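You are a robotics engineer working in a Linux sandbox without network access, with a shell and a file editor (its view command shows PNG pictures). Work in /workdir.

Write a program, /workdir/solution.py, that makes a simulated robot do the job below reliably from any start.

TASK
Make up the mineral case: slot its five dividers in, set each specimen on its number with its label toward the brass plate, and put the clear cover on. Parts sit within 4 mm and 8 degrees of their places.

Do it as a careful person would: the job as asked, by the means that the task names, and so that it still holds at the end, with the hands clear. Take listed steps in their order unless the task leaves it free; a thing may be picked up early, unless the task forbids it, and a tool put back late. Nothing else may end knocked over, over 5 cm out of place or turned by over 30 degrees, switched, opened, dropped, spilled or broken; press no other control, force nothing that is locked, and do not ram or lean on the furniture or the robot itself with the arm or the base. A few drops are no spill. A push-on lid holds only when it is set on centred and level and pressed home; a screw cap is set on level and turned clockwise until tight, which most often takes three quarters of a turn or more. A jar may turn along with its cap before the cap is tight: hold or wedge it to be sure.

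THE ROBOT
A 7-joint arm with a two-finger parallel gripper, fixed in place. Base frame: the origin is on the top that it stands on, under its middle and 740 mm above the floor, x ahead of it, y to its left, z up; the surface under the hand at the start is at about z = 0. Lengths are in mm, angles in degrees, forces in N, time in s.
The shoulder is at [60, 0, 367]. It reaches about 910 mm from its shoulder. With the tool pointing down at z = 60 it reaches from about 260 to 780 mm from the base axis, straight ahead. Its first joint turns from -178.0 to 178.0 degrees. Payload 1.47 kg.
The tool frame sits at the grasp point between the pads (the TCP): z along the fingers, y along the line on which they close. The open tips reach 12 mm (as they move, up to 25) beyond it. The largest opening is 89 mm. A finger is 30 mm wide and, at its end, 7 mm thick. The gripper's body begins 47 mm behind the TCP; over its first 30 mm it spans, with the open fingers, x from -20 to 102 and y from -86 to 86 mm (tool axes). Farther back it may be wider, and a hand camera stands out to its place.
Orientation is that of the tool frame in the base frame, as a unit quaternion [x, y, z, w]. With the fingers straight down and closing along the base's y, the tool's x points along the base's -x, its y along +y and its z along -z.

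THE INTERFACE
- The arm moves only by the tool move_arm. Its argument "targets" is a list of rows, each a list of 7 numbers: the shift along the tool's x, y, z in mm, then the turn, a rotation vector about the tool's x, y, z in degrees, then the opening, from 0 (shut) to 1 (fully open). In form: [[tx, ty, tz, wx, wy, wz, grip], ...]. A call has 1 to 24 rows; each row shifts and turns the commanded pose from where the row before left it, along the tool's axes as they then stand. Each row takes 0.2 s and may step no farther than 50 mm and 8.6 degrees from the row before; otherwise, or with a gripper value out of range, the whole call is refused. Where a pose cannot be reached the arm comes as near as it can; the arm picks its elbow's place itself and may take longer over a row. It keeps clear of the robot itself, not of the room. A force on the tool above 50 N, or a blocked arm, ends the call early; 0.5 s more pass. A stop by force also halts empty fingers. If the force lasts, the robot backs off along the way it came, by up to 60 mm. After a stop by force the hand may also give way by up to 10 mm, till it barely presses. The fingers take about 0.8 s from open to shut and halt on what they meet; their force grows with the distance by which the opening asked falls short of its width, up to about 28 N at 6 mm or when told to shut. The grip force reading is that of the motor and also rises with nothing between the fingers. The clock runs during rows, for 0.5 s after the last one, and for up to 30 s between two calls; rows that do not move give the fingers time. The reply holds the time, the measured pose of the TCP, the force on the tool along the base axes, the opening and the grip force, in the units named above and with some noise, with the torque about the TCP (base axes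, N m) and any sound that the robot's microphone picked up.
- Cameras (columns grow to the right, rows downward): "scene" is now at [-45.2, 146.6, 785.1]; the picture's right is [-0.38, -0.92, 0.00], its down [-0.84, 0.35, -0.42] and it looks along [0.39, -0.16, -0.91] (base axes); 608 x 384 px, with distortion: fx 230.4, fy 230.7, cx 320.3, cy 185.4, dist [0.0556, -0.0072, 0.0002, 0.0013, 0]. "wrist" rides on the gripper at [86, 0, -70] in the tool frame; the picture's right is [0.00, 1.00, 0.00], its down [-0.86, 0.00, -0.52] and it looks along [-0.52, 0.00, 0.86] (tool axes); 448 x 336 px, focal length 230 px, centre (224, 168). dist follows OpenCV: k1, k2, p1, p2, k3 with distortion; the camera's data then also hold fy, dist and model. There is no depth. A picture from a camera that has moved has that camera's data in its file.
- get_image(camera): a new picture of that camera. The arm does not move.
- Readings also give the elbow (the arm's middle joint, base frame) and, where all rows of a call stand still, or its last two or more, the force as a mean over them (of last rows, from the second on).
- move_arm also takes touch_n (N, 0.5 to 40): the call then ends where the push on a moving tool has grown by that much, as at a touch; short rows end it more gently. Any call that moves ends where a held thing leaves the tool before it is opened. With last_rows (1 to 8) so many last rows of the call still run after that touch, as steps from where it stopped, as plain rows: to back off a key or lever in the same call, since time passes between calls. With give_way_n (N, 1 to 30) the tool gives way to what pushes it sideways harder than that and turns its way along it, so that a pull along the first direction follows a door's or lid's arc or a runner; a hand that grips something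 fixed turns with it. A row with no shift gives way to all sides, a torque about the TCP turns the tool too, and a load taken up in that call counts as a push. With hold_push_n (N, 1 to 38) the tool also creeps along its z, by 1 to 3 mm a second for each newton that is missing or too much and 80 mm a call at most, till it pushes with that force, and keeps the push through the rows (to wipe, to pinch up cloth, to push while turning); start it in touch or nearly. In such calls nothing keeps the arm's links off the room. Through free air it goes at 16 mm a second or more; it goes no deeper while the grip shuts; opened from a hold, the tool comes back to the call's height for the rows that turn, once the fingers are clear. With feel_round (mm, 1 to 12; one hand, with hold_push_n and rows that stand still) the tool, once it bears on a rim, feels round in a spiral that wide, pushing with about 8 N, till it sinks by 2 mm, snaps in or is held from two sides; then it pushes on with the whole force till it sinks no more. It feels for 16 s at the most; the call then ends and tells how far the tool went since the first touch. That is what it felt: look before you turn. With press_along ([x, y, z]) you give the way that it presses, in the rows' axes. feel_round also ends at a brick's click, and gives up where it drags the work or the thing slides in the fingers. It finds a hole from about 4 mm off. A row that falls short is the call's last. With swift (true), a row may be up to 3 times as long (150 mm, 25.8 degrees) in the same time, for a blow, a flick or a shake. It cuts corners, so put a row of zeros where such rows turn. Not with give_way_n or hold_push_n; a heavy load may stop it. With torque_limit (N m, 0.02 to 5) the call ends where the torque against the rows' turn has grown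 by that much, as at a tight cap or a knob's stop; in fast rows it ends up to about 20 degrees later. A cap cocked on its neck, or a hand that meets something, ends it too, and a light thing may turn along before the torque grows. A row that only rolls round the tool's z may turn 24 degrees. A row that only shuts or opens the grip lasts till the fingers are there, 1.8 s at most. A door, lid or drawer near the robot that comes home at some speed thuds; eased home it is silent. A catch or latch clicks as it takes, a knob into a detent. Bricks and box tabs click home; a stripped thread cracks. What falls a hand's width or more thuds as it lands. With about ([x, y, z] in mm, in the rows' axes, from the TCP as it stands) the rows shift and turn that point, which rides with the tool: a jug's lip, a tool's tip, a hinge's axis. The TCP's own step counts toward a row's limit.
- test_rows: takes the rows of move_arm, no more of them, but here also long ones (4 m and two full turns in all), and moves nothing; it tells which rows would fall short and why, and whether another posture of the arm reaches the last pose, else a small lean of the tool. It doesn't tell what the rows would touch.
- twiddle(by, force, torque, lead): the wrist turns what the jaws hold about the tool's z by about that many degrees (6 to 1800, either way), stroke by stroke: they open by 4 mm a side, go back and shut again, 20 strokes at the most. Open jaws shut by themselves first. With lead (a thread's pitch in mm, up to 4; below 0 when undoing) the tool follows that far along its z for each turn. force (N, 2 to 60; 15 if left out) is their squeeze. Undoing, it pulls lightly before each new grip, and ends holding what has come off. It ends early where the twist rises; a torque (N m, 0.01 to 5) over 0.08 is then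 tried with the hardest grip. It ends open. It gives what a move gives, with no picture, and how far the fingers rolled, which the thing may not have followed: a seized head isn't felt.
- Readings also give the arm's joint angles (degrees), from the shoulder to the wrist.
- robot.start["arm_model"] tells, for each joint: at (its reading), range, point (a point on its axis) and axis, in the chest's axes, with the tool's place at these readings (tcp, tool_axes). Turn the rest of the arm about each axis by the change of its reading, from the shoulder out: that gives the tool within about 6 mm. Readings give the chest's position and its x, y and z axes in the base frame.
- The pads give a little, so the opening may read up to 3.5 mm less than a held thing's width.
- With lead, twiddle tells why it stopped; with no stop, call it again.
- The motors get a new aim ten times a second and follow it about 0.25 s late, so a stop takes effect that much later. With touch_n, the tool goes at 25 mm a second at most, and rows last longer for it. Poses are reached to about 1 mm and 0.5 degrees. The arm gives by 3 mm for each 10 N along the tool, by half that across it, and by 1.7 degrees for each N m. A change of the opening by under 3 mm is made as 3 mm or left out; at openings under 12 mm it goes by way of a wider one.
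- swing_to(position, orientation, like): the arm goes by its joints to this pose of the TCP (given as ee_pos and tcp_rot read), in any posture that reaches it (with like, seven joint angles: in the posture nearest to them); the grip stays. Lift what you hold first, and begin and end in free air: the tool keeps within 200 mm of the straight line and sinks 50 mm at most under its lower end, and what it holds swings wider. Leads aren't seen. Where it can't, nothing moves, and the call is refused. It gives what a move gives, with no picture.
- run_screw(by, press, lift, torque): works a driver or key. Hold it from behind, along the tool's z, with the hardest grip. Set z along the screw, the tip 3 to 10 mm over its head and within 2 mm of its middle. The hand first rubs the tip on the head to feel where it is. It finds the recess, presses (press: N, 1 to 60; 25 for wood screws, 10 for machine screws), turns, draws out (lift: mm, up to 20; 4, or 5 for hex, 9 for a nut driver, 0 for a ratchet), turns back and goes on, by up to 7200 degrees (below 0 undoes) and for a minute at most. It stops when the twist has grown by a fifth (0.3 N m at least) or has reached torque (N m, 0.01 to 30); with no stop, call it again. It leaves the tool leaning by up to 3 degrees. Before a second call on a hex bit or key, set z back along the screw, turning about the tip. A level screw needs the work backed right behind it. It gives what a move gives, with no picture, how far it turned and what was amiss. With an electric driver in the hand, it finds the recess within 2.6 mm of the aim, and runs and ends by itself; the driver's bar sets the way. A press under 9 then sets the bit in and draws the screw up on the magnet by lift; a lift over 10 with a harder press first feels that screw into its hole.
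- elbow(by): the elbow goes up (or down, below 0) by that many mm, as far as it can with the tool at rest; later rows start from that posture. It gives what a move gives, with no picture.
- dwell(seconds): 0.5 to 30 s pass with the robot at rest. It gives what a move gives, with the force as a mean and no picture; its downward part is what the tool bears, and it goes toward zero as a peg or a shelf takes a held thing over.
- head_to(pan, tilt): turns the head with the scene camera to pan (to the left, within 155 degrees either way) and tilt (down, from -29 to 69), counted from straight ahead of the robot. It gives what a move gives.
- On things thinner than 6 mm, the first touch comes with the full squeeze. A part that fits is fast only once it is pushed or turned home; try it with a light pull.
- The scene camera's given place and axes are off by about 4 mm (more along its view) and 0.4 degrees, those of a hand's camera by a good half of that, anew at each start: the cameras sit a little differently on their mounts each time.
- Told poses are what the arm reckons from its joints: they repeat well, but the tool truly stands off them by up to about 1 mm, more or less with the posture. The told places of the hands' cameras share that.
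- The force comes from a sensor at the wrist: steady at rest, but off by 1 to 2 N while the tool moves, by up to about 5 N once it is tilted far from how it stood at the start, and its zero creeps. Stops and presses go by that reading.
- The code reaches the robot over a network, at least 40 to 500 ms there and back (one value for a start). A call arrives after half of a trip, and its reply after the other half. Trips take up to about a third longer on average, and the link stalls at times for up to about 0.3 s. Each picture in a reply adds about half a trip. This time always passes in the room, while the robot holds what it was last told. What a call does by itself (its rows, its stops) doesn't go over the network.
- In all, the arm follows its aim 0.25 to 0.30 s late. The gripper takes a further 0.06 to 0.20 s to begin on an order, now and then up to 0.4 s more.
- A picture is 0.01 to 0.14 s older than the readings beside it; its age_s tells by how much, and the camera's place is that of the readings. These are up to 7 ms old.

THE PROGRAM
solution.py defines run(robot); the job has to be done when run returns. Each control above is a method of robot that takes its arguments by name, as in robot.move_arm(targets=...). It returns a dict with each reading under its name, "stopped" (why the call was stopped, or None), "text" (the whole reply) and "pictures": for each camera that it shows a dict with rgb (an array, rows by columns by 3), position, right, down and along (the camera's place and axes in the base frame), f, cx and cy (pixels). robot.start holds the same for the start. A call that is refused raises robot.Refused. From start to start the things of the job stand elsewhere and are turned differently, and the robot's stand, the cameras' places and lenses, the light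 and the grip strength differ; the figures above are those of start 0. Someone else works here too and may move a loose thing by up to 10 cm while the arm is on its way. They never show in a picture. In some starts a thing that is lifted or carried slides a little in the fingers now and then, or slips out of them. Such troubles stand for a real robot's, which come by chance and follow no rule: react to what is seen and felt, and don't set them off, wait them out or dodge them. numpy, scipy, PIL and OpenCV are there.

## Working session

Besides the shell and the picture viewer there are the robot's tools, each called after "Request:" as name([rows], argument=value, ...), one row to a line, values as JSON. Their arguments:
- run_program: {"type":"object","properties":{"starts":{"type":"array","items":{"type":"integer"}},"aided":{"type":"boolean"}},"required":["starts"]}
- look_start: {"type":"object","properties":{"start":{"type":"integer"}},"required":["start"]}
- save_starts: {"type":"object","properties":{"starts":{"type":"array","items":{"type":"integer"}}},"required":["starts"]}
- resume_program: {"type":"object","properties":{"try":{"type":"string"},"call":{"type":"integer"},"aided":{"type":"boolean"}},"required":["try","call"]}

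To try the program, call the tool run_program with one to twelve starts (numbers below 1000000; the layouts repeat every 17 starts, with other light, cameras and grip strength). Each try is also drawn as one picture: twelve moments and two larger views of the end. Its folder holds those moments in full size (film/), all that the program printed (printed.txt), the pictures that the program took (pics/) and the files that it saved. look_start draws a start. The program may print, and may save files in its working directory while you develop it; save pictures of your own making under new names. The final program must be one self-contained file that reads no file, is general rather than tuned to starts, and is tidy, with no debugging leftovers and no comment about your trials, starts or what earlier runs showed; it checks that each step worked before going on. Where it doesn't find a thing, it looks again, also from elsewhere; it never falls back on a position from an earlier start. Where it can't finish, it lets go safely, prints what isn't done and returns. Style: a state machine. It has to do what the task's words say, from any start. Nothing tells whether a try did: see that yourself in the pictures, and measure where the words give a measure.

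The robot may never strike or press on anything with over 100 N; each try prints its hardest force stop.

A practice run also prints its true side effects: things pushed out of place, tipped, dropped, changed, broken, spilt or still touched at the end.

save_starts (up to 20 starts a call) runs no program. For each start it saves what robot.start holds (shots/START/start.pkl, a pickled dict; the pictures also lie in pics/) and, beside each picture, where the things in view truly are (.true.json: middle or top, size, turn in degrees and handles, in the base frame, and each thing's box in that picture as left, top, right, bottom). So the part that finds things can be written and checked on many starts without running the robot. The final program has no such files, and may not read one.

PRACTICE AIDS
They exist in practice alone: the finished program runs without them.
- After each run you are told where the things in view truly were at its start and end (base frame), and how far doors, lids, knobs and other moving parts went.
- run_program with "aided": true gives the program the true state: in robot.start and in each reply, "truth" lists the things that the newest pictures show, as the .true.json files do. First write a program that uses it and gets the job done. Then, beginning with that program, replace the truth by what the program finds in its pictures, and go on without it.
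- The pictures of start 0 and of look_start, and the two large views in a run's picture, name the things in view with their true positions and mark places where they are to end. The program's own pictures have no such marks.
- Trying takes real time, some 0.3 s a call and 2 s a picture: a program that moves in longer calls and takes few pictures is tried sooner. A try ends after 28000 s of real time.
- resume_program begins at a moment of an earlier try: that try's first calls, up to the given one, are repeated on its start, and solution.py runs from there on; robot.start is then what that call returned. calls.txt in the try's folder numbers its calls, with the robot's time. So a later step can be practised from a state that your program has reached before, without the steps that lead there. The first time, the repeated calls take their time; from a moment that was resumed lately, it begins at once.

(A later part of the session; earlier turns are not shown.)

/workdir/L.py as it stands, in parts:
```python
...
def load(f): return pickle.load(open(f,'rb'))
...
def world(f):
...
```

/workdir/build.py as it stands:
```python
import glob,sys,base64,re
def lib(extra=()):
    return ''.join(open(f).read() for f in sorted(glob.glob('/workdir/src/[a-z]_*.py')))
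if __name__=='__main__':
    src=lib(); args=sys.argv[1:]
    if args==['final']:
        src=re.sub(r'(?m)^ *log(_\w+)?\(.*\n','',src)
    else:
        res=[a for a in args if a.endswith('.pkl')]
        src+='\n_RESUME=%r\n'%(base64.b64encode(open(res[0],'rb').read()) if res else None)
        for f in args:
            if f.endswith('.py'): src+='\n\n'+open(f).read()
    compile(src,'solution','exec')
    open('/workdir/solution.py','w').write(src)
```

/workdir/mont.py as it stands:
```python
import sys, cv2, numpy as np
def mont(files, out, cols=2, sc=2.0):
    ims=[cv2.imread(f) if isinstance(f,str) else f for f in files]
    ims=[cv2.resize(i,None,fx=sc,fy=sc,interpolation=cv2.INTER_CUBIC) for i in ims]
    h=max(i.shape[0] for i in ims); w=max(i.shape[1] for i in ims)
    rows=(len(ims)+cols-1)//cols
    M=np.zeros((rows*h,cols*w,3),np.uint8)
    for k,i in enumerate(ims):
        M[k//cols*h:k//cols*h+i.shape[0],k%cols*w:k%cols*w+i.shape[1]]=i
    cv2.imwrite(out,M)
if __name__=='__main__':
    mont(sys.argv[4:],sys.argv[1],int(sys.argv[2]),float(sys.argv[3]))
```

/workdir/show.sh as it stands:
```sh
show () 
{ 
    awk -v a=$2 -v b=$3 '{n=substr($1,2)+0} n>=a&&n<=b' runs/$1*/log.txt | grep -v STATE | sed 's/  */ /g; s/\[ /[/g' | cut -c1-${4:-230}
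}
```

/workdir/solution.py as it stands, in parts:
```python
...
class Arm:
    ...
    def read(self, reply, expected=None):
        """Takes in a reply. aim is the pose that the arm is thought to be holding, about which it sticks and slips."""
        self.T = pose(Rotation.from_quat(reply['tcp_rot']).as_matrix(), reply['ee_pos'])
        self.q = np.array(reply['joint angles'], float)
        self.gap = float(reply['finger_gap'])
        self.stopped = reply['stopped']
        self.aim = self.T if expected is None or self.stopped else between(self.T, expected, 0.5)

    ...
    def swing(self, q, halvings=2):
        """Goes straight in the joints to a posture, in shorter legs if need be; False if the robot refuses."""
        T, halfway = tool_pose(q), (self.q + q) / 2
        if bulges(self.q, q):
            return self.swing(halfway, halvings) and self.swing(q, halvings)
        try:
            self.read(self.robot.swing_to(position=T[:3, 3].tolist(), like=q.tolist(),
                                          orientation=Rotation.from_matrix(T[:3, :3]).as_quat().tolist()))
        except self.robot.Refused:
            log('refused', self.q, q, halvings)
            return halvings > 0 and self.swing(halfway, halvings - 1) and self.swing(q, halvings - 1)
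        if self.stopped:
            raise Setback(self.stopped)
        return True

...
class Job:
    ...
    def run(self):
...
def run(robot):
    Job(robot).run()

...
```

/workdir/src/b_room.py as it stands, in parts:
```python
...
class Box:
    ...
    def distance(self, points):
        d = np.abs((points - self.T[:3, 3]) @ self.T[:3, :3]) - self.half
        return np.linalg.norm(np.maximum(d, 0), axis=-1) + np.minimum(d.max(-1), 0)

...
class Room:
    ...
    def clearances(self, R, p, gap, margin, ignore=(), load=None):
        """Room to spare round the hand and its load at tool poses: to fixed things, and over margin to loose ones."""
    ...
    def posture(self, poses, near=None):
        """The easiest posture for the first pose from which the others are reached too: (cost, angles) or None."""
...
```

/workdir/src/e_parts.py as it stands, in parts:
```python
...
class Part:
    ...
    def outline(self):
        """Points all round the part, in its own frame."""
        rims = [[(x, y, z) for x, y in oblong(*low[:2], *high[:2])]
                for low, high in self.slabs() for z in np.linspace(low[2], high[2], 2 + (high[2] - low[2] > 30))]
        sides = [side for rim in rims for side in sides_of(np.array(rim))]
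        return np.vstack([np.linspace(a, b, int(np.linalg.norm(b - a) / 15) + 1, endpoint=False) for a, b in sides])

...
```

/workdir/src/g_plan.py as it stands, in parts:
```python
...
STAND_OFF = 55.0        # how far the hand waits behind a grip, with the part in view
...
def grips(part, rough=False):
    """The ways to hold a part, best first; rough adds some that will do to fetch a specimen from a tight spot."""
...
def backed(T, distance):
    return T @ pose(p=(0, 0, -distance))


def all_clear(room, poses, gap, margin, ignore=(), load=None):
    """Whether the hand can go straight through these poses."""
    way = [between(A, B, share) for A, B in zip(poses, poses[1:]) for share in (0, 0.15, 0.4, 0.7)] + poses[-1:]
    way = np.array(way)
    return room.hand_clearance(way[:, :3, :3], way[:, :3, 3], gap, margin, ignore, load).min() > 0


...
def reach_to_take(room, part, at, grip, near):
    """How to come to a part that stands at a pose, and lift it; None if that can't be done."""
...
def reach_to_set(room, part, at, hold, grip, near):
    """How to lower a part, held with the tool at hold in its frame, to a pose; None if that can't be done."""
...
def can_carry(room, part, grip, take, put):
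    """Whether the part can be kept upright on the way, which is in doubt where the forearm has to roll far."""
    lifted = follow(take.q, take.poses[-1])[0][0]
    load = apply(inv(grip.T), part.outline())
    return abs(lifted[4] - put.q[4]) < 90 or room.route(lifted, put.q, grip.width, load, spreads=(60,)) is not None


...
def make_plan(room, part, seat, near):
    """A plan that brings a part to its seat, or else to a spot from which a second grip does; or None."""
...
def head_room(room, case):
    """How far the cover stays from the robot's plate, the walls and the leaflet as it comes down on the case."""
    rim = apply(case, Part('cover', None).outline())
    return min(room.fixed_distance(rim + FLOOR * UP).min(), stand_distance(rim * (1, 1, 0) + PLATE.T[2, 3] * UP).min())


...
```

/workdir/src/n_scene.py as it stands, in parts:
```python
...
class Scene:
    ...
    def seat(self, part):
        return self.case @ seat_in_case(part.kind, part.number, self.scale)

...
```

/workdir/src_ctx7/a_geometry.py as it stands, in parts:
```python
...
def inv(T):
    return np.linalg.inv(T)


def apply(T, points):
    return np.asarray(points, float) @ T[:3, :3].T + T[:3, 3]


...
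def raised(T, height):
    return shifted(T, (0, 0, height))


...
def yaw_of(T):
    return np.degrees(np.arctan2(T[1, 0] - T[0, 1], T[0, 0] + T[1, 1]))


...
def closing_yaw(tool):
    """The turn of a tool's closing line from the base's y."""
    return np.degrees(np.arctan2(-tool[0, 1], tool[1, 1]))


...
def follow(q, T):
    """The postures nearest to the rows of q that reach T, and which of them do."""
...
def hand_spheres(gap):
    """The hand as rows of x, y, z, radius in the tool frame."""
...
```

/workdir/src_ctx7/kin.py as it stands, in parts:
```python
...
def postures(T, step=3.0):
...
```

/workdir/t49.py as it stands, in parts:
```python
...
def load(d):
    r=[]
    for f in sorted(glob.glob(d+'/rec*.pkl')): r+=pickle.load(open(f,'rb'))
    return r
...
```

```bash
cd /workdir && grep -n "SETBACK" runs/038_start221/log.txt | cut -c1-150; grep -v STATE runs/038_start221/log.txt | sed 's/  */ /g; s/\[ /[/g' | grep -A40 -B4 "it is gone" | cut -c1-170
```

```text
236:[295] SETBACK the held thing left the tool; the commanded pose is now the measured one [258.2 154.5 110.8]
283:[359] SETBACK it is gone [352.  164.2  96.6]
316:[410] SETBACK the held thing left the tool; the commanded pose is now the measured one [308.  -60.9 108.1]
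[356] case 0.72 266 [0.2 0.6 0. -0. -0. -0. ] far 0.72 [0.2 0.6 0. -0. -0. -0. ] err [0.7 0.2 0.7 -0.1]
[356] seat specimen 6 (feldspar) 0.94 20 [-0.1 0.3 0.1 -0. -0. -0. ] 5 err [-0.1 0. 0.6 -0.1 0. 0. ]
[356] plan specimen 5 (apatite) (0, 5.0) -10 21 5.74 True
[359] standoff 0.02 38 [-0.9 -1.6 0. 0. -0. 3.2] err [-37.3 -84.9 0.6 0. 0. 0. ]
[359] SETBACK it is gone [352. 164.2 96.6]
[375] NOTE stray specimen 5 (apatite) 1.27 (array([399. , 264.3, 0.6]), 1, array([0.1, 0.8, 1.1, 0. , 1.4, 0. ]))
[377] plan specimen 4 (fluorite) (0, 5.0) 10 22 7.83 True
[380] standoff 0.82 42 [-0.1 0.8 0.1 0. -0. 0.3] err [0.1 -0.1 0.1 0.4 0. 0. ]
[383] between 0.78 27 [0.3 0.1 0.1 -0. 0. -0. ] err [-0.1 -0.3 0.1 0.3 0. 0. ]
[384] closed 22.00 22 [0.3 -0.5 0.4]
[385] on table 0.79 21 [0.3 -0.5 0.1 -0. 0. -0.8] turned 0.83 [-0.8 0.1 0.4 1.5 -1.4 -0.5] err [-0.3 0.2 0.1 -0.4 0. 0. ] or [-0.5 -0.1 0.7 -0.1 2.1 0. ]
[387] hold 0.74 21 [0.4 0.6 0.3 0.3 -0.8 0.1] slid 0.77 21 [-0.2 0.5 1.2 0.8 -1.9 0.1] gap 22.00 err [0.1 -0.7 0.7 -0.4 0. 0. ] then [0.3 0.1 1.1 -0.4 0.9 0. ] or [-0.1 -
[390] hold 0.25 21 [0.1 0.1 0. 0.1 -0.1 -0.6] slid 0.40 21 [-0. -0.4 1.6 0.5 7.2 0.2] gap 22.00 err [0.7 -0.7 0.5 -0.4 1. 1. ] then [0.5 -0.5 0.5 -1. 0.9 1. ] or [0.9 -1.
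[390] case 0.75 161 [-0.4 0.4 0.2 -0. -0. 0.1] far 0.75 [-0.4 0.3 0.2 -0. -0. 0.1] err [1.1 0.6 0.8 0. ]
[394] down [0, 0] [0. 0.1 0.3] [0.9 -0.7 0.9] 22.00
[397] case 0.79 226 [-0.2 0.4 0.3 -0. 0. -0. ] far 0.79 [-0.2 0.4 0.3 -0. 0. -0. ] err [1.4 0.7 0.9 -0. ]
[397] seat specimen 4 (fluorite) 0.80 15 [-1. 0.4 -0. 0. -0. 0.6] None err [-0.1 0.2 0.1 -1. 0. 0. ]
[397] plan specimen 3 (calcite) (0, 5.0) 20 20.50 7.56 True
[400] standoff 0.67 40 [-0.7 0. 0.2 0. -0. 0.8] err [0. 0.3 0.1 0.8 0. 0. ]
[403] between 0.52 27 [2.9 -0. 0. -0. -0. -0.3] err [1.9 -1.9 0.1 0.4 0. 0. ]
[404] closed 20.30 20.50 [0.8 -0.3 1.4]
[405] on table 0.51 20 [2.7 -0.1 0. -0. -0. -0.2] turned 0.53 [-2.5 -0.8 -0. 2.6 0.8 0.3] err [1.8 -1.8 0.1 -0.4 0. 0. ] or [2. -1.4 0.3 0.1 2.8 0. ]
[407] hold 0.66 19 [1. -0.1 0.2 0.1 -2. -0.8] slid 0.68 19 [0.4 -0.1 0.7 0.4 -3.6 -0.6] gap 20.30 err [1.1 -1.2 0.4 -0. 0.5 0. ] then [0.3 -0.1 0.5 -0.8 2.3 0. ] or [0.5 
[407] refused [-124.6 18.6 44.6 156.5 13.4 -6.6 -48.9] [-58. -5.1 14.1 167.1 -92.5 9.4 121.7] 2
[410] SETBACK the held thing left the tool; the commanded pose is now the measured one [308. -60.9 108.1]
[421] case 0.79 289 [-0.1 -0. -0.1 -0. -0. 0. ] far 0.79 [-0.1 -0. -0.1 -0. -0. 0. ] err [1.4 0.9 0.6 0. ]
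[427] NOTE stray specimen 3 (calcite) 1.25 (array([319.7, -125.4, 0.9]), 2, array([0.2, 0.3, 0.9, 0.2, 1.7, 0. ]))
[430] plan specimen 3 (calcite) (0, 5.0) -10 20.50 8.56 True
[433] standoff 0.83 43 [-0.3 0.2 0.2 0. 0. 0.2] err [0.3 0.4 0.1 0.1 0. 0. ]
[436] between 0.73 28 [0.2 -0. 0.1 -0. 0. 0.3] err [0.3 0.2 0.1 0.4 0. 0. ]
[437] closed 20.30 20.50 [0.5 -0.5 0.3]
[438] on table 0.80 23 [-0.1 -0.6 0.1 0. 0. -0.5] turned 0.86 [-0.4 0.6 0.6 -0.1 -1.6 -0.6] err [-0.3 0.4 0.1 -0.3 0. 0. ] or [-0.2 0.1 0.7 -0.4 1.6 0. ]
[440] hold 0.65 23 [-0.6 -0.3 -0.2 -0. -0.4 0.3] slid 0.71 23 [-1.6 -0.5 0.7 -0.3 -2.2 -0.2] gap 20.30 err [0.3 0.9 0.7 -0.3 0.5 0. ] then [0.7 0.4 0.5 0. 0.8 0. ] or [1.
[441] refused [-28.5 1.9 4.6 159.8 12.6 27.2 24. ] [-3.3 9.9 -13.8 156.4 -144.6 -20.3 -138. ] 2
[442] refused [-15.6 5.8 -4.7 158.3 -63.4 3.4 -59.2] [-3.3 9.9 -13.8 156.4 -144.6 -20.3 -138. ] 1
[445] hold 0.70 23 [-0.2 -0.3 -0. 0. -0.7 0.1] slid 0.74 23 [-1.2 -0.4 1.1 -0.6 -2.1 -0.4] gap 20.30 err [-0.1 0.6 0.5 -0.4 0.5 1. ] then [0.2 0.4 0.5 -0.3 0.2 1. ] or [0
[445] case 0.73 173 [0.2 -0.5 -0. -0. 0. 0. ] far 0.73 [0.2 -0.5 -0. -0. 0. 0. ] err [0.9 0.7 0.6 0.1]
[449] down [0, 0] [-0.2 -0.1 0.1] [0.7 -0.1 0.6] 20.30
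[452] case 0.75 184 [0. -0.3 -0. -0. 0. -0.1] far 0.74 [0. -0.3 -0. -0. 0. -0.1] err [0.7 0.7 0.6 -0. ]
[452] seat specimen 3 (calcite) 0.91 18 [-0. -0.6 -0. 0. 0. -0.1] 2 err [0.6 0.1 0.1 -0. 0. 0. ]
[452] plan specimen 2 (gypsum) (0, 5.0) 20 14.50 5.23 True
[455] standoff 0.69 38 [-0.8 -0. 0.1 0. 0. 0.4] err [-0.1 -0.3 0.6 0.6 0. 0. ]
[458] between 0.47 16 [-2.2 0.8 0. 0. -0. 0. ] err [-1.5 -2.1 0.6 0.6 0. 0. ]
[459] closed 14.40 14.50 [0.4 -0.4 0.5]
[460] on table 0.40 20 [0.3 -0.7 0.1 0. -0. 0.8] turned 0.45 [0.2 0.7 0.2 0.2 2. 1.2] err [-0.3 -0.2 0.6 0.4 0. 0. ] or [-0.4 -0.3 0.8 0.8 2. 0. ]
```

View /workdir/runs/038_start221/film.png

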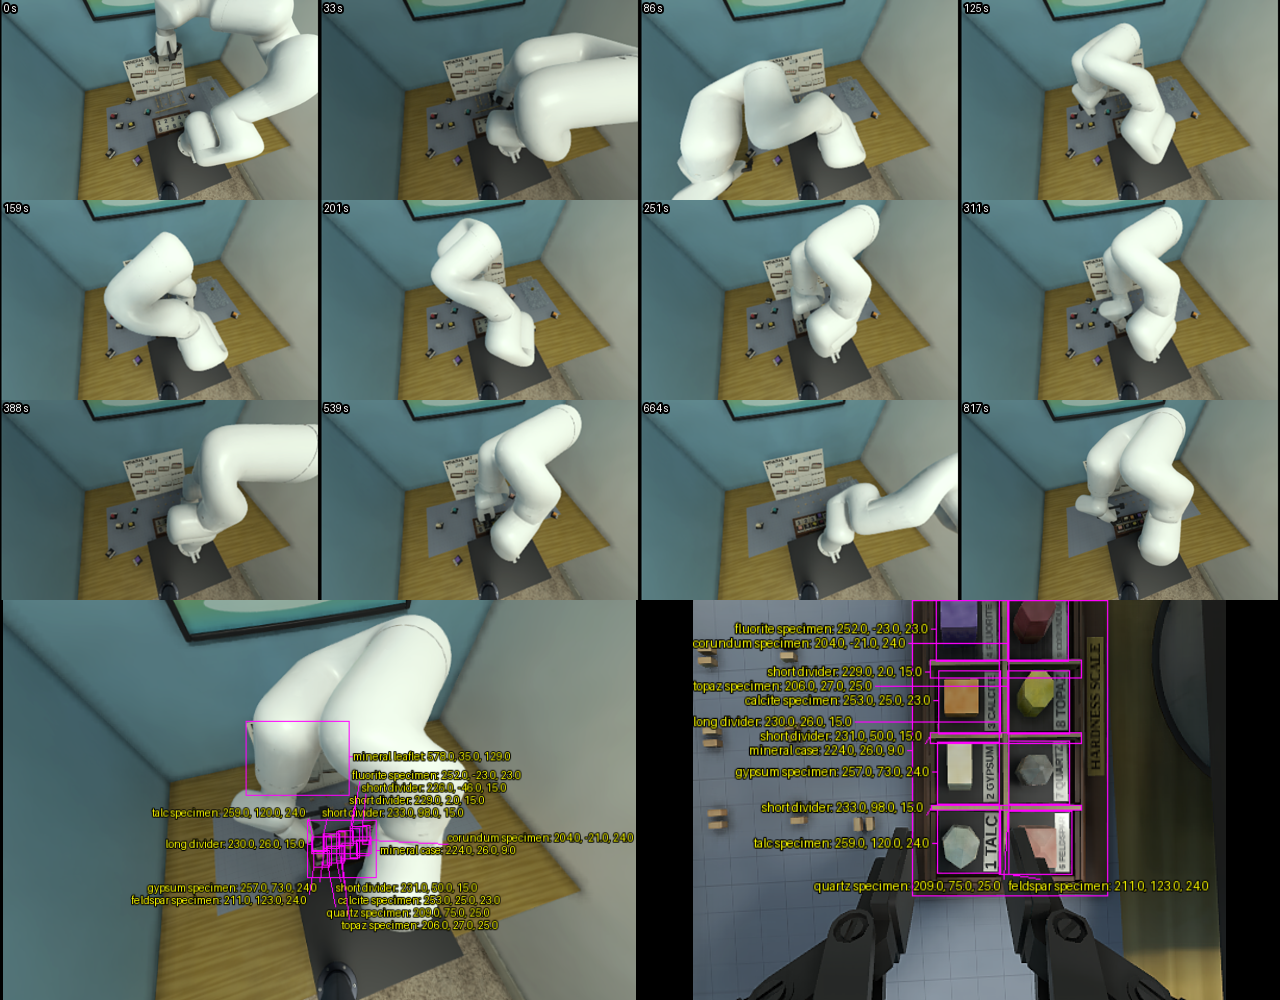

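```bash
cd /workdir && sed 's/  */ /g; s/\[ /[/g' runs/038_start221/log.txt | tail -12 | cut -c1-200; ls runs/038_start221/state* | tail -2
cat > t55.py <<'EOF'
from L import *
import glob
S,q=world(sorted(glob.glob('runs/038_start221/state*'))[-1])
p=[p for p in S.parts if not p.seated and p.kind=='specimen'][0]
print(p,p.T[:3,3],yaw_of(p.T),S.seat(p)[:3,3],q, head_room(S.room,S.case))
room=S.room; n=0
for g in grips(p):
    take=reach_to_take(room,p,p.T,g,q); put=reach_to_set(room,p,S.seat(p),g.T,g,take.q if take else q)
    if put: print(round(closing_yaw(g.T)),g.lean,round(g.early,1),'%.1f'%g.cost,take and ('%.1f'%take.cost,take.q.round()),put and ('%.1f'%put.cost,put.q.round()), take and can_carry(room,p,g,take,put))
EOF
python3 t55.py | cut -c1-200 | head -50
```

```text
[484] STATE aim specimen 1 (talc)
[485] hold 0.62 17 [0.2 -0.7 -0.1 -0.1 -0.4 0.1] slid 0.62 17 [0.2 -0.5 -0.8 -0.3 -0.8 0.3] gap 23.60 err [-0.8 1. 0.2 0. 0.1 0. ] then [-0.1 1.3 0.1 0.2 0.6 0. ] or [-0.2 1.3 -0.6 0.3 1. 0. ]
[485] case 0.78 174 [-0.2 0.1 -0.1 -0. -0. -0.1] far 0.78 [-0.2 0.1 -0.1 -0. -0. -0.1] err [-0.2 1. 0.5 -0.1]
[485] STATE set_down specimen 1 (talc)
[489] down [0, 0] [-0.1 0.1 0.5] [0.3 -0.3 0.8] 23.60
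[489] STATE let_go specimen 1 (talc)
[492] case 0.75 182 [0.2 0. -0.4 -0. 0. 0. ] far 0.75 [0.2 0. -0.4 -0. -0. 0. ] err [-0.2 0.8 0.2 -0.1]
[492] seat specimen 1 (talc) 0.93 10 [0.9 0.3 -0. -0. 0. -1.5] None err [0. 1.1 0.6 0.9 0. 0. ]
[492] STATE choose specimen 1 (talc)
[492] NO PLAN [('specimen 5 (apatite)', array([399. , 264.3]))]
[492] STATE give_up 
[494] STATE report 
runs/038_start221/state0473.pkl
runs/038_start221/state0492.pkl
specimen 5 (apatite) [399.02 264.31   0.13] 152.0487550239289 [248.57 -70.69   6.13] [ 54.7   6.2  -9.  155.4 -26.5  45.3 162.2] 28.253600785569603
-90 0 0 0.0 ('0.4', array([ 42.,  19.,  -4., 138.,   4.,  23., 153.])) ('7.4', array([  26.,   14.,  -58.,  155., -143.,  -21.,  117.])) False
90 10 0 0.2 ('1.4', array([ 22.,  16.,  14., 148.,   6.,   8., -33.])) ('5.8', array([ 93.,  49., -89., 167.,  68.,  54., 120.])) True
-90 10 0 0.2 ('0.4', array([ 47.,  24.,  -8., 127.,  -1.,  38., 159.])) ('5.7', array([ -44.,   -1.,   -4.,  169., -122.,   -8.,   78.])) True
30 10 0 0.5 ('0.8', array([ 46.,  16.,  -8., 146., -21.,  11.,  57.])) ('4.6', array([ -35.,  -10.,   14.,  174.,   22.,   25., -159.])) True
-150 10 0 0.5 ('1.7', array([  38.,   23.,   -3.,  128.,   11.,   37., -156.])) ('5.6', array([  8.,   4.,   0., 164., 133., -13., -63.])) True
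150 10 0 0.5 ('1.7', array([  30.,   19.,    4.,  138.,   21.,   25., -108.])) ('6.3', array([ 17., -14., -42., 175., -50.,  25., 147.])) True
-30 10 0 0.5 ('0.5', array([ 52.,  20.,  -9., 136., -15.,  27., 114.])) ('6.6', array([ -22.,   10.,  -25.,  158., -137.,  -21.,   36.])) True
-90 0 0 0.5 ('0.4', array([ 43.,  18.,  -5., 138.,   4.,  24., 153.])) ('7.7', array([  29.,   14.,  -60.,  155., -146.,  -21.,  120.])) False
-90 -10 0 0.6 ('0.7', array([ 22.,  16.,  14., 148.,   6.,   8., 147.])) ('3.5', array([-16.,  -9.,  -3., 173.,  -8.,  26.,  -9.])) True
90 10 0 0.7 ('1.4', array([ 25.,  15.,  11., 148.,  10.,   9., -36.])) ('5.6', array([  46.,  -31.,  -80.,  169.,  -56.,   43., -156.])) True
-90 10 0 0.7 ('0.4', array([ 47.,  23.,  -8., 127.,  -1.,  39., 159.])) ('6.1', array([ -51.,   -1.,    9.,  165., -140.,  -10.,  102.])) True
30 0 0 0.8 ('0.9', array([ 43.,  18.,  -5., 138.,   4.,  24.,  33.])) ('7.7', array([  29.,   14.,  -60.,  155., -146.,  -21.,    0.])) False
-150 0 0 0.8 ('1.6', array([  43.,   18.,   -5.,  138.,    4.,   24., -147.])) ('8.2', array([ -59.,   12.,   48.,  154.,  155.,  -20., -105.])) False
150 0 0 0.8 ('1.4', array([ 43.,  18.,  -5., 138.,   4.,  24., -87.])) ('7.7', array([  29.,   14.,  -60.,  155., -146.,  -21., -120.])) False
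-30 0 0 0.8 ('0.7', array([ 43.,  18.,  -5., 138.,   4.,  24.,  93.])) ('7.7', array([  29.,   14.,  -60.,  155., -146.,  -21.,   60.])) False
30 -10 0 0.9 None ('5.5', array([  8.,   4.,   0., 164., 133., -13., 117.])) None
-150 -10 0 0.9 ('1.5', array([  46.,   16.,   -8.,  146.,  -21.,   11., -123.])) ('4.4', array([-35., -10.,  14., 174.,  22.,  25.,  21.])) True
150 -10 0 0.9 ('1.2', array([ 52.,  20.,  -9., 136., -15.,  27., -66.])) ('6.6', array([ -32.,   10.,  -13.,  157., -142.,  -20., -138.])) True
-30 -10 0 0.9 ('1.0', array([ 30.,  19.,   4., 138.,  21.,  25.,  72.])) ('5.7', array([ 17., -14., -42., 175., -50.,  25., -33.])) True
30 10 0 1.0 ('0.8', array([ 50.,  15., -11., 146., -17.,  11.,  54.])) ('4.7', array([ -28.,  -12.,    6.,  174.,   18.,   26., -156.])) True
-150 10 0 1.0 ('1.7', array([  38.,   23.,   -3.,  128.,   11.,   38., -156.])) ('5.8', array([  3.,   3.,   3., 163., 137., -14., -69.])) True
150 10 0 1.0 ('1.7', array([  31.,   18.,    3.,  138.,   22.,   25., -108.])) ('6.4', array([ 18., -17., -43., 176., -50.,  28., 147.])) True
-30 10 0 1.0 ('0.5', array([ 51.,  19.,  -9., 136., -15.,  28., 114.])) ('6.8', array([ -19.,    9.,  -26.,  157., -140.,  -22.,   39.])) True
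90 20 0 1.0 ('1.7', array([ -3.,  20.,  28., 154., -25.,  -8., -15.])) ('4.2', array([-114.,   23.,   89.,  162.,  -41.,   47., -162.])) True
-90 20 0 1.0 ('0.5', array([ 50.,  31.,  -8., 115.,  -3.,  53., 162.])) ('10.7', array([   4.,   -9.,  -21.,  172.,  152.,    3., -165.])) True
-90 -10 0 1.1 ('0.7', array([ 25.,  15.,  11., 148.,  10.,   9., 144.])) ('3.5', array([-15., -11.,  -4., 173.,  -8.,  27.,  -9.])) True
-90 0 3 1.2 ('0.4', array([ 42.,  19.,  -4., 138.,   4.,  23., 153.])) ('7.5', array([  28.,   14.,  -60.,  155., -143.,  -21.,  117.])) False
30 20 0 1.3 ('1.6', array([ 89.,  22., -44., 153., -13.,  -3.,  60.])) ('3.4', array([ -49.,   -4.,   21.,  167.,   22.,   36., -165.])) True
-150 20 0 1.3 ('1.9', array([  31.,   30.,    1.,  117.,   12.,   51., -159.])) ('7.5', array([ 92.,  18., -63., 169., 131.,  -6., -39.])) True
150 20 0 1.3 ('2.1', array([  21.,   21.,    7.,  135.,   36.,   31., -126.])) ('4.1', array([  8.,  -8., -18., 172., -43.,  32., 153.])) True
-30 20 0 1.3 ('0.6', array([ 59.,  23., -12., 132., -26.,  34., 129.])) ('6.7', array([ -49.,   15.,  -11.,  158., -127.,  -26.,   12.])) True
90 10 3 1.4 ('1.4', array([ 25.,  16.,  11., 148.,  10.,   8., -36.])) ('5.6', array([  47.,  -29.,  -81.,  169.,  -56.,   42., -156.])) True
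-90 10 3 1.4 ('0.4', array([ 47.,  24.,  -8., 127.,  -1.,  39., 159.])) ('5.8', array([ -50.,   -0.,    5.,  167., -131.,   -9.,   90.])) True
30 -10 0 1.4 None ('5.8', array([  3.,   3.,   3., 163., 137., -14., 111.])) None
-150 -10 0 1.4 ('1.5', array([  50.,   15.,  -11.,  146.,  -17.,   11., -126.])) ('4.4', array([-28., -12.,   6., 174.,  18.,  26.,  24.])) True
150 -10 0 1.4 ('1.2', array([ 51.,  19.,  -9., 136., -15.,  28., -66.])) ('6.8', array([ -31.,    9.,  -13.,  156., -145.,  -21., -135.])) True
-30 -10 0 1.4 ('1.0', array([ 31.,  18.,   3., 138.,  22.,  25.,  72.])) ('5.8', array([ 25., -19., -52., 175., -55.,  30., -30.])) True
90 20 0 1.5 ('1.8', array([ -6.,  19.,  31., 155., -25.,  -7., -15.])) ('4.3', array([-116.,   27.,   91.,  161.,  -45.,   51., -159.])) True
-90 20 0 1.5 ('0.5', array([ 50.,  31.,  -8., 115.,  -3.,  54., 162.])) ('10.8', array([   6.,  -11.,  -22.,  172.,  151.,    1., -165.])) True
30 0 3 1.5 ('0.9', array([ 42.,  19.,  -4., 138.,   4.,  23.,  33.])) ('7.5', array([  28.,   14.,  -60.,  155., -143.,  -21.,   -3.])) False
-150 0 3 1.5 ('1.6', array([  42.,   19.,   -4.,  138.,    4.,   23., -147.])) ('8.0', array([-61.,  13.,  51., 154., 150., -20., -99.])) False
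150 0 3 1.5 ('1.4', array([ 42.,  19.,  -4., 138.,   4.,  23., -87.])) ('7.5', array([  28.,   14.,  -60.,  155., -143.,  -21., -123.])) False
-30 0 3 1.5 ('0.7', array([ 42.,  19.,  -4., 138.,   4.,  23.,  93.])) ('7.5', array([  28.,   14.,  -60.,  155., -143.,  -21.,   57.])) False
30 10 3 1.7 ('0.8', array([ 46.,  16.,  -7., 146., -21.,  11.,  57.])) ('4.7', array([ -27.,  -10.,    5.,  174.,   18.,   25., -156.])) True
-150 10 3 1.7 ('1.7', array([  38.,   23.,   -3.,  128.,   11.,   38., -156.])) ('5.6', array([  8.,   4.,  -1., 163., 135., -13., -66.])) True
150 10 3 1.7 ('1.7', array([  30.,   19.,    4.,  138.,   21.,   25., -108.])) ('6.3', array([ 17., -15., -42., 175., -50.,  26., 147.])) True
-30 10 3 1.7 ('0.5', array([ 51.,  20.,  -9., 136., -15.,  27., 114.])) ('6.7', array([ -24.,   10.,  -21.,  157., -140.,  -21.,   39.])) True
-90 -10 3 1.8 ('0.7', array([ 25.,  16.,  11., 148.,  10.,   8., 144.])) ('3.5', array([-16., -10.,  -4., 173.,  -8.,  26.,  -9.])) True
30 20 0 1.8 ('1.6', array([ 90.,  21., -46., 153., -17.,  -2.,  63.])) ('3.4', array([ -49.,   -5.,   22.,  167.,   22.,   37., -165.])) TrueTraceback (most recent call last):
  File "/workdir/t55.py", line 9, in <module>
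    if put: print(round(closing_yaw(g.T)),g.lean,round(g.early,1),'%.1f'%g.cost,take and ('%.1f'%take.cost,take.q.round()),put and ('%.1f'%put.cost,put.q.round()), take and can_carry(room,p,g,take,put))
            ~~~~~^^^^^^^^^^^^^^^^^^^^^^^^^^^^^^^^^^^^^^^^^^^^^^^^^^^^^^^^^^^^^^^^^^^^^^^^^^^^^^^^^^^^^^^^^^^^^^^^^^^^^^^^^^^^^^^^^^^^^^^^^^^^^^^^^^^^^^^^^^^^^^^^^^^^^^^^^^^^^^^^^^^^^^^^^^^^^^^^^^^^^^^^^
BrokenPipeError: [Errno 32] Broken pipe
```

```bash
cd /workdir && cat > t55.py <<'EOF'
from L import *
import glob
f=sorted(glob.glob('runs/038_start221/state*'))[-1]
S,q=world(f); d=load(f)
p=[p for p in S.parts if not p.seated and p.kind=='specimen'][0]
print([x for x in d['parts'] if x[1]==4 and x[0]=='specimen'],d['fallen'],d['lost'])
pl=make_plan(S.room,p,S.seat(p),q); print(pl and pl.cost)
EOF
python3 t55.py; sed 's/  */ /g; s/\[ /[/g' runs/038_start221/log.txt | awk '{n=substr($1,2)+0} n>=356 && n<=380' | cut -c1-200; grep "plan " runs/038_start221/log.txt
```

```text
[('specimen', 4, array([[ -0.88,  -0.47,   0.  , 399.02],
       [  0.47,  -0.88,   0.  , 264.31],
       [  0.  ,   0.  ,   1.  ,   0.13],
       [  0.  ,   0.  ,   0.  ,   1.  ]]), False)] [False, False, False, False, False, False, False, False, False, False, False, False, False, False, False, False] []
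4.402099279153582
[356] case 0.72 266 [0.2 0.6 0. -0. -0. -0. ] far 0.72 [0.2 0.6 0. -0. -0. -0. ] err [0.7 0.2 0.7 -0.1]
[356] seat specimen 6 (feldspar) 0.94 20 [-0.1 0.3 0.1 -0. -0. -0. ] 5 err [-0.1 0. 0.6 -0.1 0. 0. ]
[356] STATE choose specimen 6 (feldspar)
[356] plan specimen 5 (apatite) (0, 5.0) -10 21 5.74 True
[356] STATE approach specimen 5 (apatite)
[359] standoff 0.02 38 [-0.9 -1.6 0. 0. -0. 3.2] err [-37.3 -84.9 0.6 0. 0. 0. ]
[359] SETBACK it is gone [352. 164.2 96.6]
[359] STATE recover specimen 5 (apatite)
[360] STATE retrieve 
[375] NOTE stray specimen 5 (apatite) 1.27 (array([399. , 264.3, 0.6]), 1, array([0.1, 0.8, 1.1, 0. , 1.4, 0. ]))
[377] STATE choose 
[377] plan specimen 4 (fluorite) (0, 5.0) 10 22 7.83 True
[377] STATE approach specimen 4 (fluorite)
[380] standoff 0.82 42 [-0.1 0.8 0.1 0. -0. 0.3] err [0.1 -0.1 0.1 0.4 0. 0. ]
[380] STATE take specimen 4 (fluorite)
[66] plan a short divider (0, 0) 20 3.00 6.80 True
[85] plan a short divider (0, 0) 20 3.00 7.36 True
[104] plan a short divider (0, 0) 20 3.00 7.33 True
[123] plan a short divider (-12, 0) 10 3.00 7.08 True
[156] plan a long divider (48.0, 0) -20 3.00 7.41 True
[191] plan specimen 10 (diamond) (0, 5.0) 20 23 12.89 False
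[219] plan specimen 10 (diamond) (0, 5.0) -20 28 8.74 True
[244] plan specimen 9 (corundum) (0, 5.0) -30 21.50 7.15 True
[265] plan specimen 8 (topaz) (0, 5.0) -30 22 7.80 True
[284] plan specimen 7 (quartz) (0, 5.0) -20 18 5.66 True
[315] plan specimen 7 (quartz) (0, 5.0) -20 18 6.08 True
[334] plan specimen 6 (feldspar) (0, 5.0) 20 24 5.81 True
[356] plan specimen 5 (apatite) (0, 5.0) -10 21 5.74 True
[377] plan specimen 4 (fluorite) (0, 5.0) 10 22 7.83 True
[397] plan specimen 3 (calcite) (0, 5.0) 20 20.50 7.56 True
[430] plan specimen 3 (calcite) (0, 5.0) -10 20.50 8.56 True
[452] plan specimen 2 (gypsum) (0, 5.0) 20 14.50 5.23 True
[473] plan specimen 1 (talc) (0, 5.0) 30 23.50 4.82 True
```

```bash
cd /workdir && cat > replay.py <<'EOF'
"""replay(run, upto): rebuilds the Job of a recorded dev run (with that run's own solution.py) up to a call"""
import pickle,glob,os,sys
class End(BaseException): pass
def replay(run,upto,source=None):
    d=glob.glob('/workdir/runs/'+run+'*')[0]
    rec=sum((pickle.load(open(f,'rb')) for f in sorted(glob.glob(d+'/rec*.pkl'))),[])
    class R:
        start=rec[0][2]; n=0
        class Refused(Exception): pass
        def __getattr__(s,name):
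            def call(**kw):
                if R.n>=upto: raise End
                nm,k,o=rec[R.n+1]
                if name=='swing_to' and (nm!=name or max(abs(a-b) for a,b in zip(k['like'],kw['like']))>0.5): raise R.Refused('replayed')
                assert nm==name,(R.n,nm,name)
                R.n+=1; return o
            return call
    os.makedirs('/tmp/rp',exist_ok=True); os.chdir('/tmp/rp')
    G={}; exec(compile(open(source or d+'/solution.py').read(),'sol','exec'),G)
    G['SPY']=G['_Spy'](R()); J=G['Job'](G['SPY'])
    try: J.run()
    except End: pass
    os.chdir('/workdir'); return J,G
EOF
cat > t56.py <<'EOF'
from replay import *
J,G=replay('038_start221',377); globals().update({k:v for k,v in G.items() if k[:2]!='__'})
S=J.scene; room=S.room; q=J.arm.q
print([str(k) for k in room.things], len(room.pegs))
p=[p for p in S.parts if p.kind=='specimen' and p.number==4][0]
print(p.T,p.T.dtype,p.shunned,p.failures,make_plan(room,p,S.seat(p),q))
for g in grips(p)[:5]:
    print(reach_to_take(room,p,p.T,g,q),reach_to_set(room,p,S.seat(p),g.T,g,q))
for k,b in room.things.items(): print(k,b[0].T[:3,3])
EOF
time python3 t56.py
```

```text
Setback with specimen 7 (quartz): the held thing left the tool; the commanded pose is now the measured one
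Setback with specimen 5 (apatite): it is gone
['case', 'specimen 2 (gypsum)', 'specimen 4 (fluorite)', 'specimen 1 (talc)', 'specimen 3 (calcite)', 'the cover', 'a short divider', 'a short divider', 'a short divider', 'a short divider', 'a long divider', 'specimen 10 (diamond)', 'specimen 9 (corundum)', 'specimen 8 (topaz)', 'specimen 7 (quartz)', 'specimen 6 (feldspar)', 'specimen 5 (apatite)'] 12
[[ -0.9  -0.5   0.  399. ]
 [  0.5  -0.9   0.  264.3]
 [  0.    0.    1.    0.1]
 [  0.    0.    0.    1. ]] float64 [] 0 None
None None
None <Reach object at 0x7fa66f2d5130>
None <Reach object at 0x7fa66f2d6270>
None <Reach object at 0x7fa66f2d74d0>
None None
case [223.7  26.2   3.1]
specimen 2 (gypsum) [320.1 374.5   6.1]
specimen 4 (fluorite) [ 80.7 297.5   6.1]
specimen 1 (talc) [ 119.3 -200.5    6.1]
specimen 3 (calcite) [ 153.5 -393.3    6.1]
the cover [ 371.4 -326.2   21.9]
a short divider [225.8 -46.   15.1]
a short divider [228.4   1.9  15.1]
a short divider [231.   49.8  15.1]
a short divider [233.5  97.8  15.1]
a long divider [229.7  25.9  15.1]
specimen 10 (diamond) [200.6 -68.7  12.1]
specimen 9 (corundum) [203.1 -20.8  12.1]
specimen 8 (topaz) [205.7  27.1  12.1]
specimen 7 (quartz) [208.3  75.1  12.1]
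specimen 6 (feldspar) [210.9 123.   12.1]
specimen 5 (apatite) [399.  264.3   6.1]
real	1m52.876s
user	2m4.012s
sys	0m0.906s
```

```bash
cd /workdir && cat > t56.py <<'EOF'
from replay import *
J,G=replay('038_start221',377); globals().update({k:v for k,v in G.items() if k[:2]!='__'})
S=J.scene; room=S.room; q=J.arm.q
p=[p for p in S.parts if p.kind=='specimen' and p.number==4][0]
np.set_printoptions(precision=6)
print(p.T, [k is p for k in room.things], room.slack)
g=grips(p)[0]; T=p.T@g.T; before=backed(T,STAND_OFF)
print(room.clearances(T[None,:3,:3],T[None,:3,3],g.opening,1.5,(p,)), all_clear(room,[before,T],g.opening,1.5,(p,)))
load=apply(inv(g.T),p.outline()); lift=[raised(T,58)]
print(all_clear(room,[T]+lift,g.width,1.5,(p,)),all_clear(room,lift,g.width,4,(p,),load),room.posture([before,T]+lift,q),len(postures(before)),room.posture([before],q))
print(follow(postures(before)[:5],T))
EOF
time python3 t56.py
```

```text
Setback with specimen 7 (quartz): the held thing left the tool; the commanded pose is now the measured one
Setback with specimen 5 (apatite): it is gone
[[ -0.883347  -0.46872    0.       399.018812]
 [  0.46872   -0.883347   0.       264.306173]
 [  0.         0.         1.         0.128507]
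 [  0.         0.         0.         1.      ]] [False, False, False, False, False, False, False, False, False, False, False, False, False, False, False, False, True] 0.0
(array([46.844967]), array([-12.601391])) False
False True (np.float64(0.9580459684836516), array([ 31.566671,  19.007902,   5.534219, 138.151337,  -4.612857,  22.989803, -21.      ])) 126 (np.float64(0.9580459684836516), array([ 31.566671,  19.007902,   5.534219, 138.151337,  -4.612857,  22.989803, -21.      ]))
(array([[ -12.241028,   94.419163,   81.291388,  109.227672,   82.916352,  -83.271577, -144.308488],
       [ 110.652046,   72.812676,  -69.874565,  129.032914,   88.561498,   63.804718,  -77.02256 ],
       [ 104.038321,   59.175694,  -61.608926,  129.375512,   79.717272,   50.15555 ,  -75.672453],
       [  98.851176,   51.938898,  -55.66827 ,  129.854006,   73.815083,   42.611035,  -73.746914],
       [  94.201813,   47.024743,  -50.599136,  130.369631,   68.864542,   37.310647,  -71.613402]]), array([ True,  True,  True,  True,  True]))
real	1m44.420s
user	1m57.030s
sys	0m0.891s
```

```bash
cd /workdir && cat >> t56.py <<'EOF'
sp=hand_spheres(round(g.opening*2)/2); pts=apply(T,sp[:,:3])
print(g.opening,g.T,sp[:4],(pts[:,2]-sp[:,3]).min())
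for k,bs in [('pegs',room.pegs),*room.things.items()]:
    print(k,[round(float((b.distance(pts)-sp[:,3]).min()),1) for b in bs])
EOF
time python3 t56.py | tail -28
```

```text
       [ 104.038321,   59.175694,  -61.608926,  129.375512,   79.717272,   50.15555 ,  -75.672453],
       [  98.851176,   51.938898,  -55.66827 ,  129.854006,   73.815083,   42.611035,  -73.746914],
       [  94.201813,   47.024743,  -50.599136,  130.369631,   68.864542,   37.310647,  -71.613402]]), array([ True,  True,  True,  True,  True]))
35 [[-0.   -1.    0.    0.  ]
 [-1.    0.    0.    5.  ]
 [ 0.    0.   -1.   39.95]
 [ 0.    0.    0.    1.  ]] [[-13.        19.5       22.333333   2.      ]
 [-13.        22.5       22.333333   2.      ]
 [ -8.666667  19.5       22.333333   2.      ]
 [ -8.666667  22.5       22.333333   2.      ]] 15.74517387184542
pegs [134.1, 135.1, 193.6, 192.9, 253.3, 249.4, 309.6, 307.2, 138.8, 320.3, 3.6, -11.1]
case [120.8, 201.4, 131.8, 131.8, 335.9]
specimen 2 (gypsum) [79.0, 77.9]
specimen 4 (fluorite) [236.0, 239.3]
specimen 1 (talc) [470.8, 479.9]
specimen 3 (calcite) [620.9, 624.6]
the cover [479.5, 523.3]
a short divider [292.8]
a short divider [251.5]
a short divider [212.8]
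a short divider [178.1]
a long divider [170.9]
specimen 10 (diamond) [317.3, 318.2]
specimen 9 (corundum) [278.7, 277.8]
specimen 8 (topaz) [243.1, 240.0]
specimen 7 (quartz) [212.0, 206.4]
specimen 6 (feldspar) [177.8, 180.2]
specimen 5 (apatite) [3.6, 4.0]
real	1m44.167s
user	1m57.485s
sys	0m0.863s
```

```bash
cd /workdir && . ./show.sh; show 038_start221 191 219 200; awk '$1>=200 && $1<=216' runs/038_start221/trace.txt | cut -c1-200;  grep -l "it will not go in" runs/03*/log.txt
```

```text
[191] case 0.79 557 [-0.2 0.5 -0.2 0. -0. 0. ] far 0.79 [-0.2 0.5 -0.2 0. -0. 0. ] err [0. 0.6 0.5 0. ]
[191] seat a long divider 0.88 56 [-0.7 -0.2 0.1 0. 0. -0. ] None err [1. -0.7 0.1 0. 0. 0. ]
[191] seat a short divider 0.59 23 [-0.3 0.4 0. -0. 0. -0.2] None err [0.2 0.4 0.1 0. 0. 0. ]
[191] seat a short divider 0.61 31 [-0. 0.2 0. -0. 0. 0. ] None err [0.8 0.3 0.1 0. 0. 0. ]
[191] seat a short divider 0.67 38 [-0.3 0.3 0. 0. -0. 0. ] None err [0.3 0.2 0.1 0. 0. 0. ]
[191] seat a short divider 0.68 38 [-0.1 0.2 -0. 0. -0. -0.1] None err [0.8 0.2 0.1 0. 0. 0. ]
[191] plan specimen 10 (diamond) (0, 5.0) 20 23 12.89 False
[195] standoff 0.69 41 [0.1 0.2 0.2 0. 0. 0.5] err [0.8 0.9 0.1 0.5 0. 0. ]
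[198] between 0.63 33 [0.3 -0.3 0.3 0. 0. -0.5] err [0.4 0.8 0.1 -0. 0. 0. ]
[199] closed 23.60 23 [0. -0.3 0.2]
[200] on table 0.67 19 [0.4 0.1 0. -0. 0. -0.8] turned 0.67 [-1. -0.3 0.1 0.8 -1.5 -1. ] err [-0.3 0.5 0.1 -0.3 0. 0. ] or [-0.3 0.2 0.4 -0.6 1.7 0. ]
[202] hold 0.66 19 [-0.3 -0.2 0. -0.1 0.3 0.4] slid 0.66 19 [-1.4 -0.3 0.1 0.2 -2.2 -0.7] gap 23.60 err [0.4 0.9 0.7 -0.3 0.7 1. ] then [0.4 0.5 0.7 0.1 0.5 1. ] or [0.3 -0.1 0.9 -1. 2.7 1. ]
[204] hold 0.61 19 [-0.2 -0. 0.1 0. 0.1 0.4] slid 0.61 19 [-0.9 -0.2 0.5 0.2 -1.3 -0.1] gap 23.60 err [-0.1 0.3 0.7 -0.3 0.5 0. ] then [-0.2 0.1 0.8 0.1 0.4 0. ] or [-0.3 -0.3 1.3 -0.4 1.8 0. ]
[206] down [0, 0] [-0.5 0.2 36.6] [-0.3 -0.2 -0.1] 23.60
[207] blocked err [0.3 0.9 0.7 0.1 0.2 4. ]
[209] hold 0.59 20 [-0.4 -0.4 0.1 0. 0.9 -0.3] slid 0.63 20 [-0.2 -0.5 1.4 -0.2 2.1 0.1] gap 23.60 err [0.7 -0.1 1.3 -0.5 0.3 4. ] then [0.8 -0.8 1.3 -0.9 1. 4. ] or [0.8 -0.8 2.6 -0.5 2.2 4. ]
[210] it will not go in
[212] hold 0.66 20 [-0.6 0. 0.1 0.2 1.3 -0.3] slid 0.69 20 [-0.6 -0.1 1.2 0.2 2.2 -0.2] gap 23.60 err [0.5 1.4 0.9 0.4 1. 3. ] then [0.5 0.6 1. 0.1 0.3 3. ] or [0.6 0.5 2.1 0.2 1.2 3. ]
[216] down [0, 0] [-0. -0.1 0.2] [0.2 -0.4 0.5] 23.60
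[219] staged 0.78 37 [-0.9 0.4 0.2 0. -0. 0.3] err [0.6 0.9 0.1 0.3 0. 0. ]
[219] plan specimen 10 (diamond) (0, 5.0) -20 28 8.74 True
200 get_image taken
201 move_arm 339.8 [499.8, 292.8, 101.7] q [43, 43, -8, 93, -3, 63, 157] F [0.0, -0.5, -0.5] [0.06, -0.02, -0.01] gap 23.6 22.2  
202 get_image taken
203 swing_to 341.5 [385.0, 275.2, 101.8] q [58, 28, -15, 120, 1, 52, 162] F [0.0, -0.4, -0.2] [0.07, -0.01, -0.01] gap 23.6 22.4  
204 get_image taken
205 move_arm 342.7 [385.1, 276.1, 101.3] q [58, 29, -15, 119, 1, 52, 162] F [-0.1, -0.3, -0.4] [0.04, -0.03, 0.0] gap 23.6 22.2  
206 move_arm 344.9 [385.6, 276.2, 79.7] q [57, 32, -14, 119, 2, 50, 162] F [-0.3, -0.2, -0.1] [0.03, -0.02, 0.0] gap 23.6 21.6 stopped in row 8: the force on the tool changed by as much as was asked; 
207 get_image taken
208 move_arm 346.5 [386.0, 275.9, 102.3] q [57, 29, -15, 119, 1, 53, 162] F [0.2, -0.3, -0.8] [0.02, 0.0, 0.0] gap 23.6 22.2  
209 get_image taken
210 move_arm 347.7 [385.9, 276.1, 102.1] q [57, 29, -15, 119, 1, 53, 162] F [-0.1, -0.3, -0.4] [0.05, -0.03, 0.0] gap 23.6 21.4  
211 swing_to 349.0 [233.2, 369.0, 101.1] q [76, 24, -8, 125, -6, 48, 162] F [0.1, -0.1, -0.3] [0.03, 0.0, 0.0] gap 23.6 21.5  
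212 get_image taken
213 move_arm 350.2 [234.8, 369.5, 101.0] q [76, 24, -8, 125, -6, 48, 162] F [0.1, -0.2, -0.2] [0.04, -0.01, 0.0] gap 23.6 21.3  
214 move_arm 353.3 [233.8, 369.6, 54.3] q [76, 32, -7, 124, -6, 42, 163] F [0.1, -0.3, -0.2] [0.05, 0.0, 0.0] gap 23.6 21.8  
215 move_arm 356.4 [233.7, 369.4, 45.8] q [76, 33, -7, 124, -6, 41, 163] F [0.2, -0.2, -0.3] [0.04, 0.01, 0.0] gap 23.6 21.6  
216 move_arm 358.0 [233.7, 369.2, 43.5] q [76, 33, -7, 124, -6, 40, 163] F [0.2, -0.4, 0.5] [0.05, 0.02, 0.0] gap 23.6 22.2 stopped in row 4: the force on the tool changed by as much as was asked; the
runs/034_start139/log.txt
runs/035_start123/log.txt
runs/035_start131/log.txt
runs/038_start221/log.txt
```

```bash
cd /workdir && cat > v6.py <<'EOF'
import sys,glob,cv2,numpy as np
from mont import mont
d=glob.glob('runs/'+sys.argv[1]+'*')[0]; fs=sorted(glob.glob(d+'/pics/*wrist.png'))
sel=fs[int(sys.argv[2]):(int(sys.argv[3]) if len(sys.argv)>3 and sys.argv[3]!='0' else None)]
ims=[]
for f in sel:
    im=np.uint8(255*(cv2.imread(f)/255)**.7); cv2.putText(im,f.split('/')[-1][:3],(2,20),0,.7,(0,255,255),2); ims.append(cv2.resize(im,None,fx=.7,fy=.7,interpolation=cv2.INTER_AREA))
mont(ims,'view/a.png',4,1); print(len(fs))
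EOF
python3 v6.py 037_start221 -36 -20
```

```text
187
```

View /workdir/view/a.png

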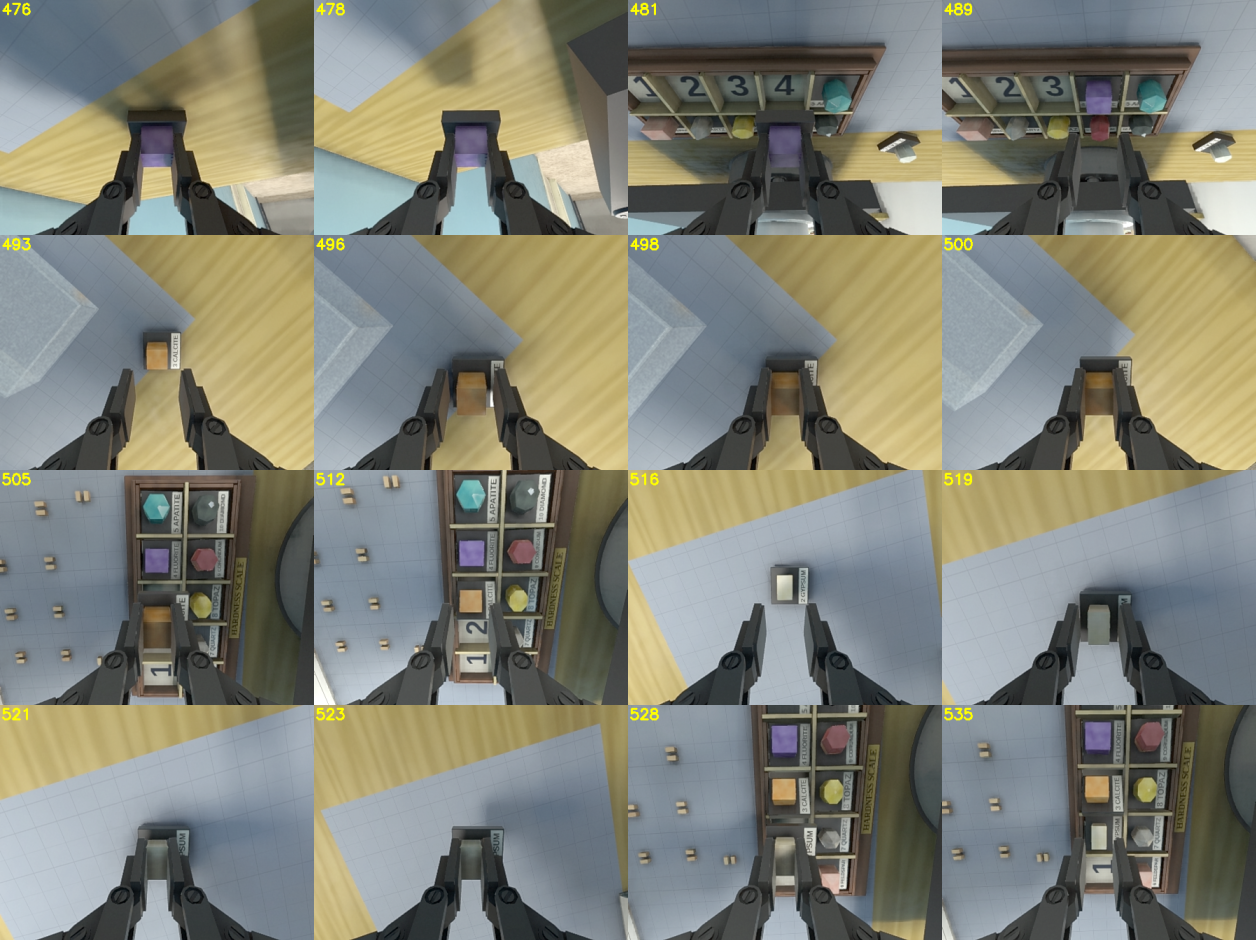

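```bash
cd /workdir && python3 v6.py 037_start221 -16 0; tail -32 runs/037_start221/calls.txt | tr '\n' ';'
```

```text
187
516 881.1 s move_arm;517 883.5 s swing_to;518 886.6 s swing_to;519 888.6 s swing_to;520 888.8 s get_image;521 891.7 s move_arm;522 893.0 s move_arm;523 893.2 s get_image;524 894.6 s move_arm;525 894.8 s get_image;526 896.8 s move_arm;527 896.9 s get_image;528 899.0 s swing_to;529 901.0 s swing_to;530 901.2 s get_image;531 902.3 s move_arm;532 905.3 s move_arm;533 908.4 s move_arm;534 910.3 s move_arm;535 911.9 s move_arm;536 912.1 s get_image;537 913.3 s move_arm;538 914.8 s move_arm;539 917.9 s move_arm;540 919.7 s move_arm;541 921.3 s move_arm;542 922.7 s move_arm;543 922.9 s get_image;544 925.0 s swing_to;545 925.1 s get_image;546 927.0 s swing_to;547 927.1 s get_image;
```

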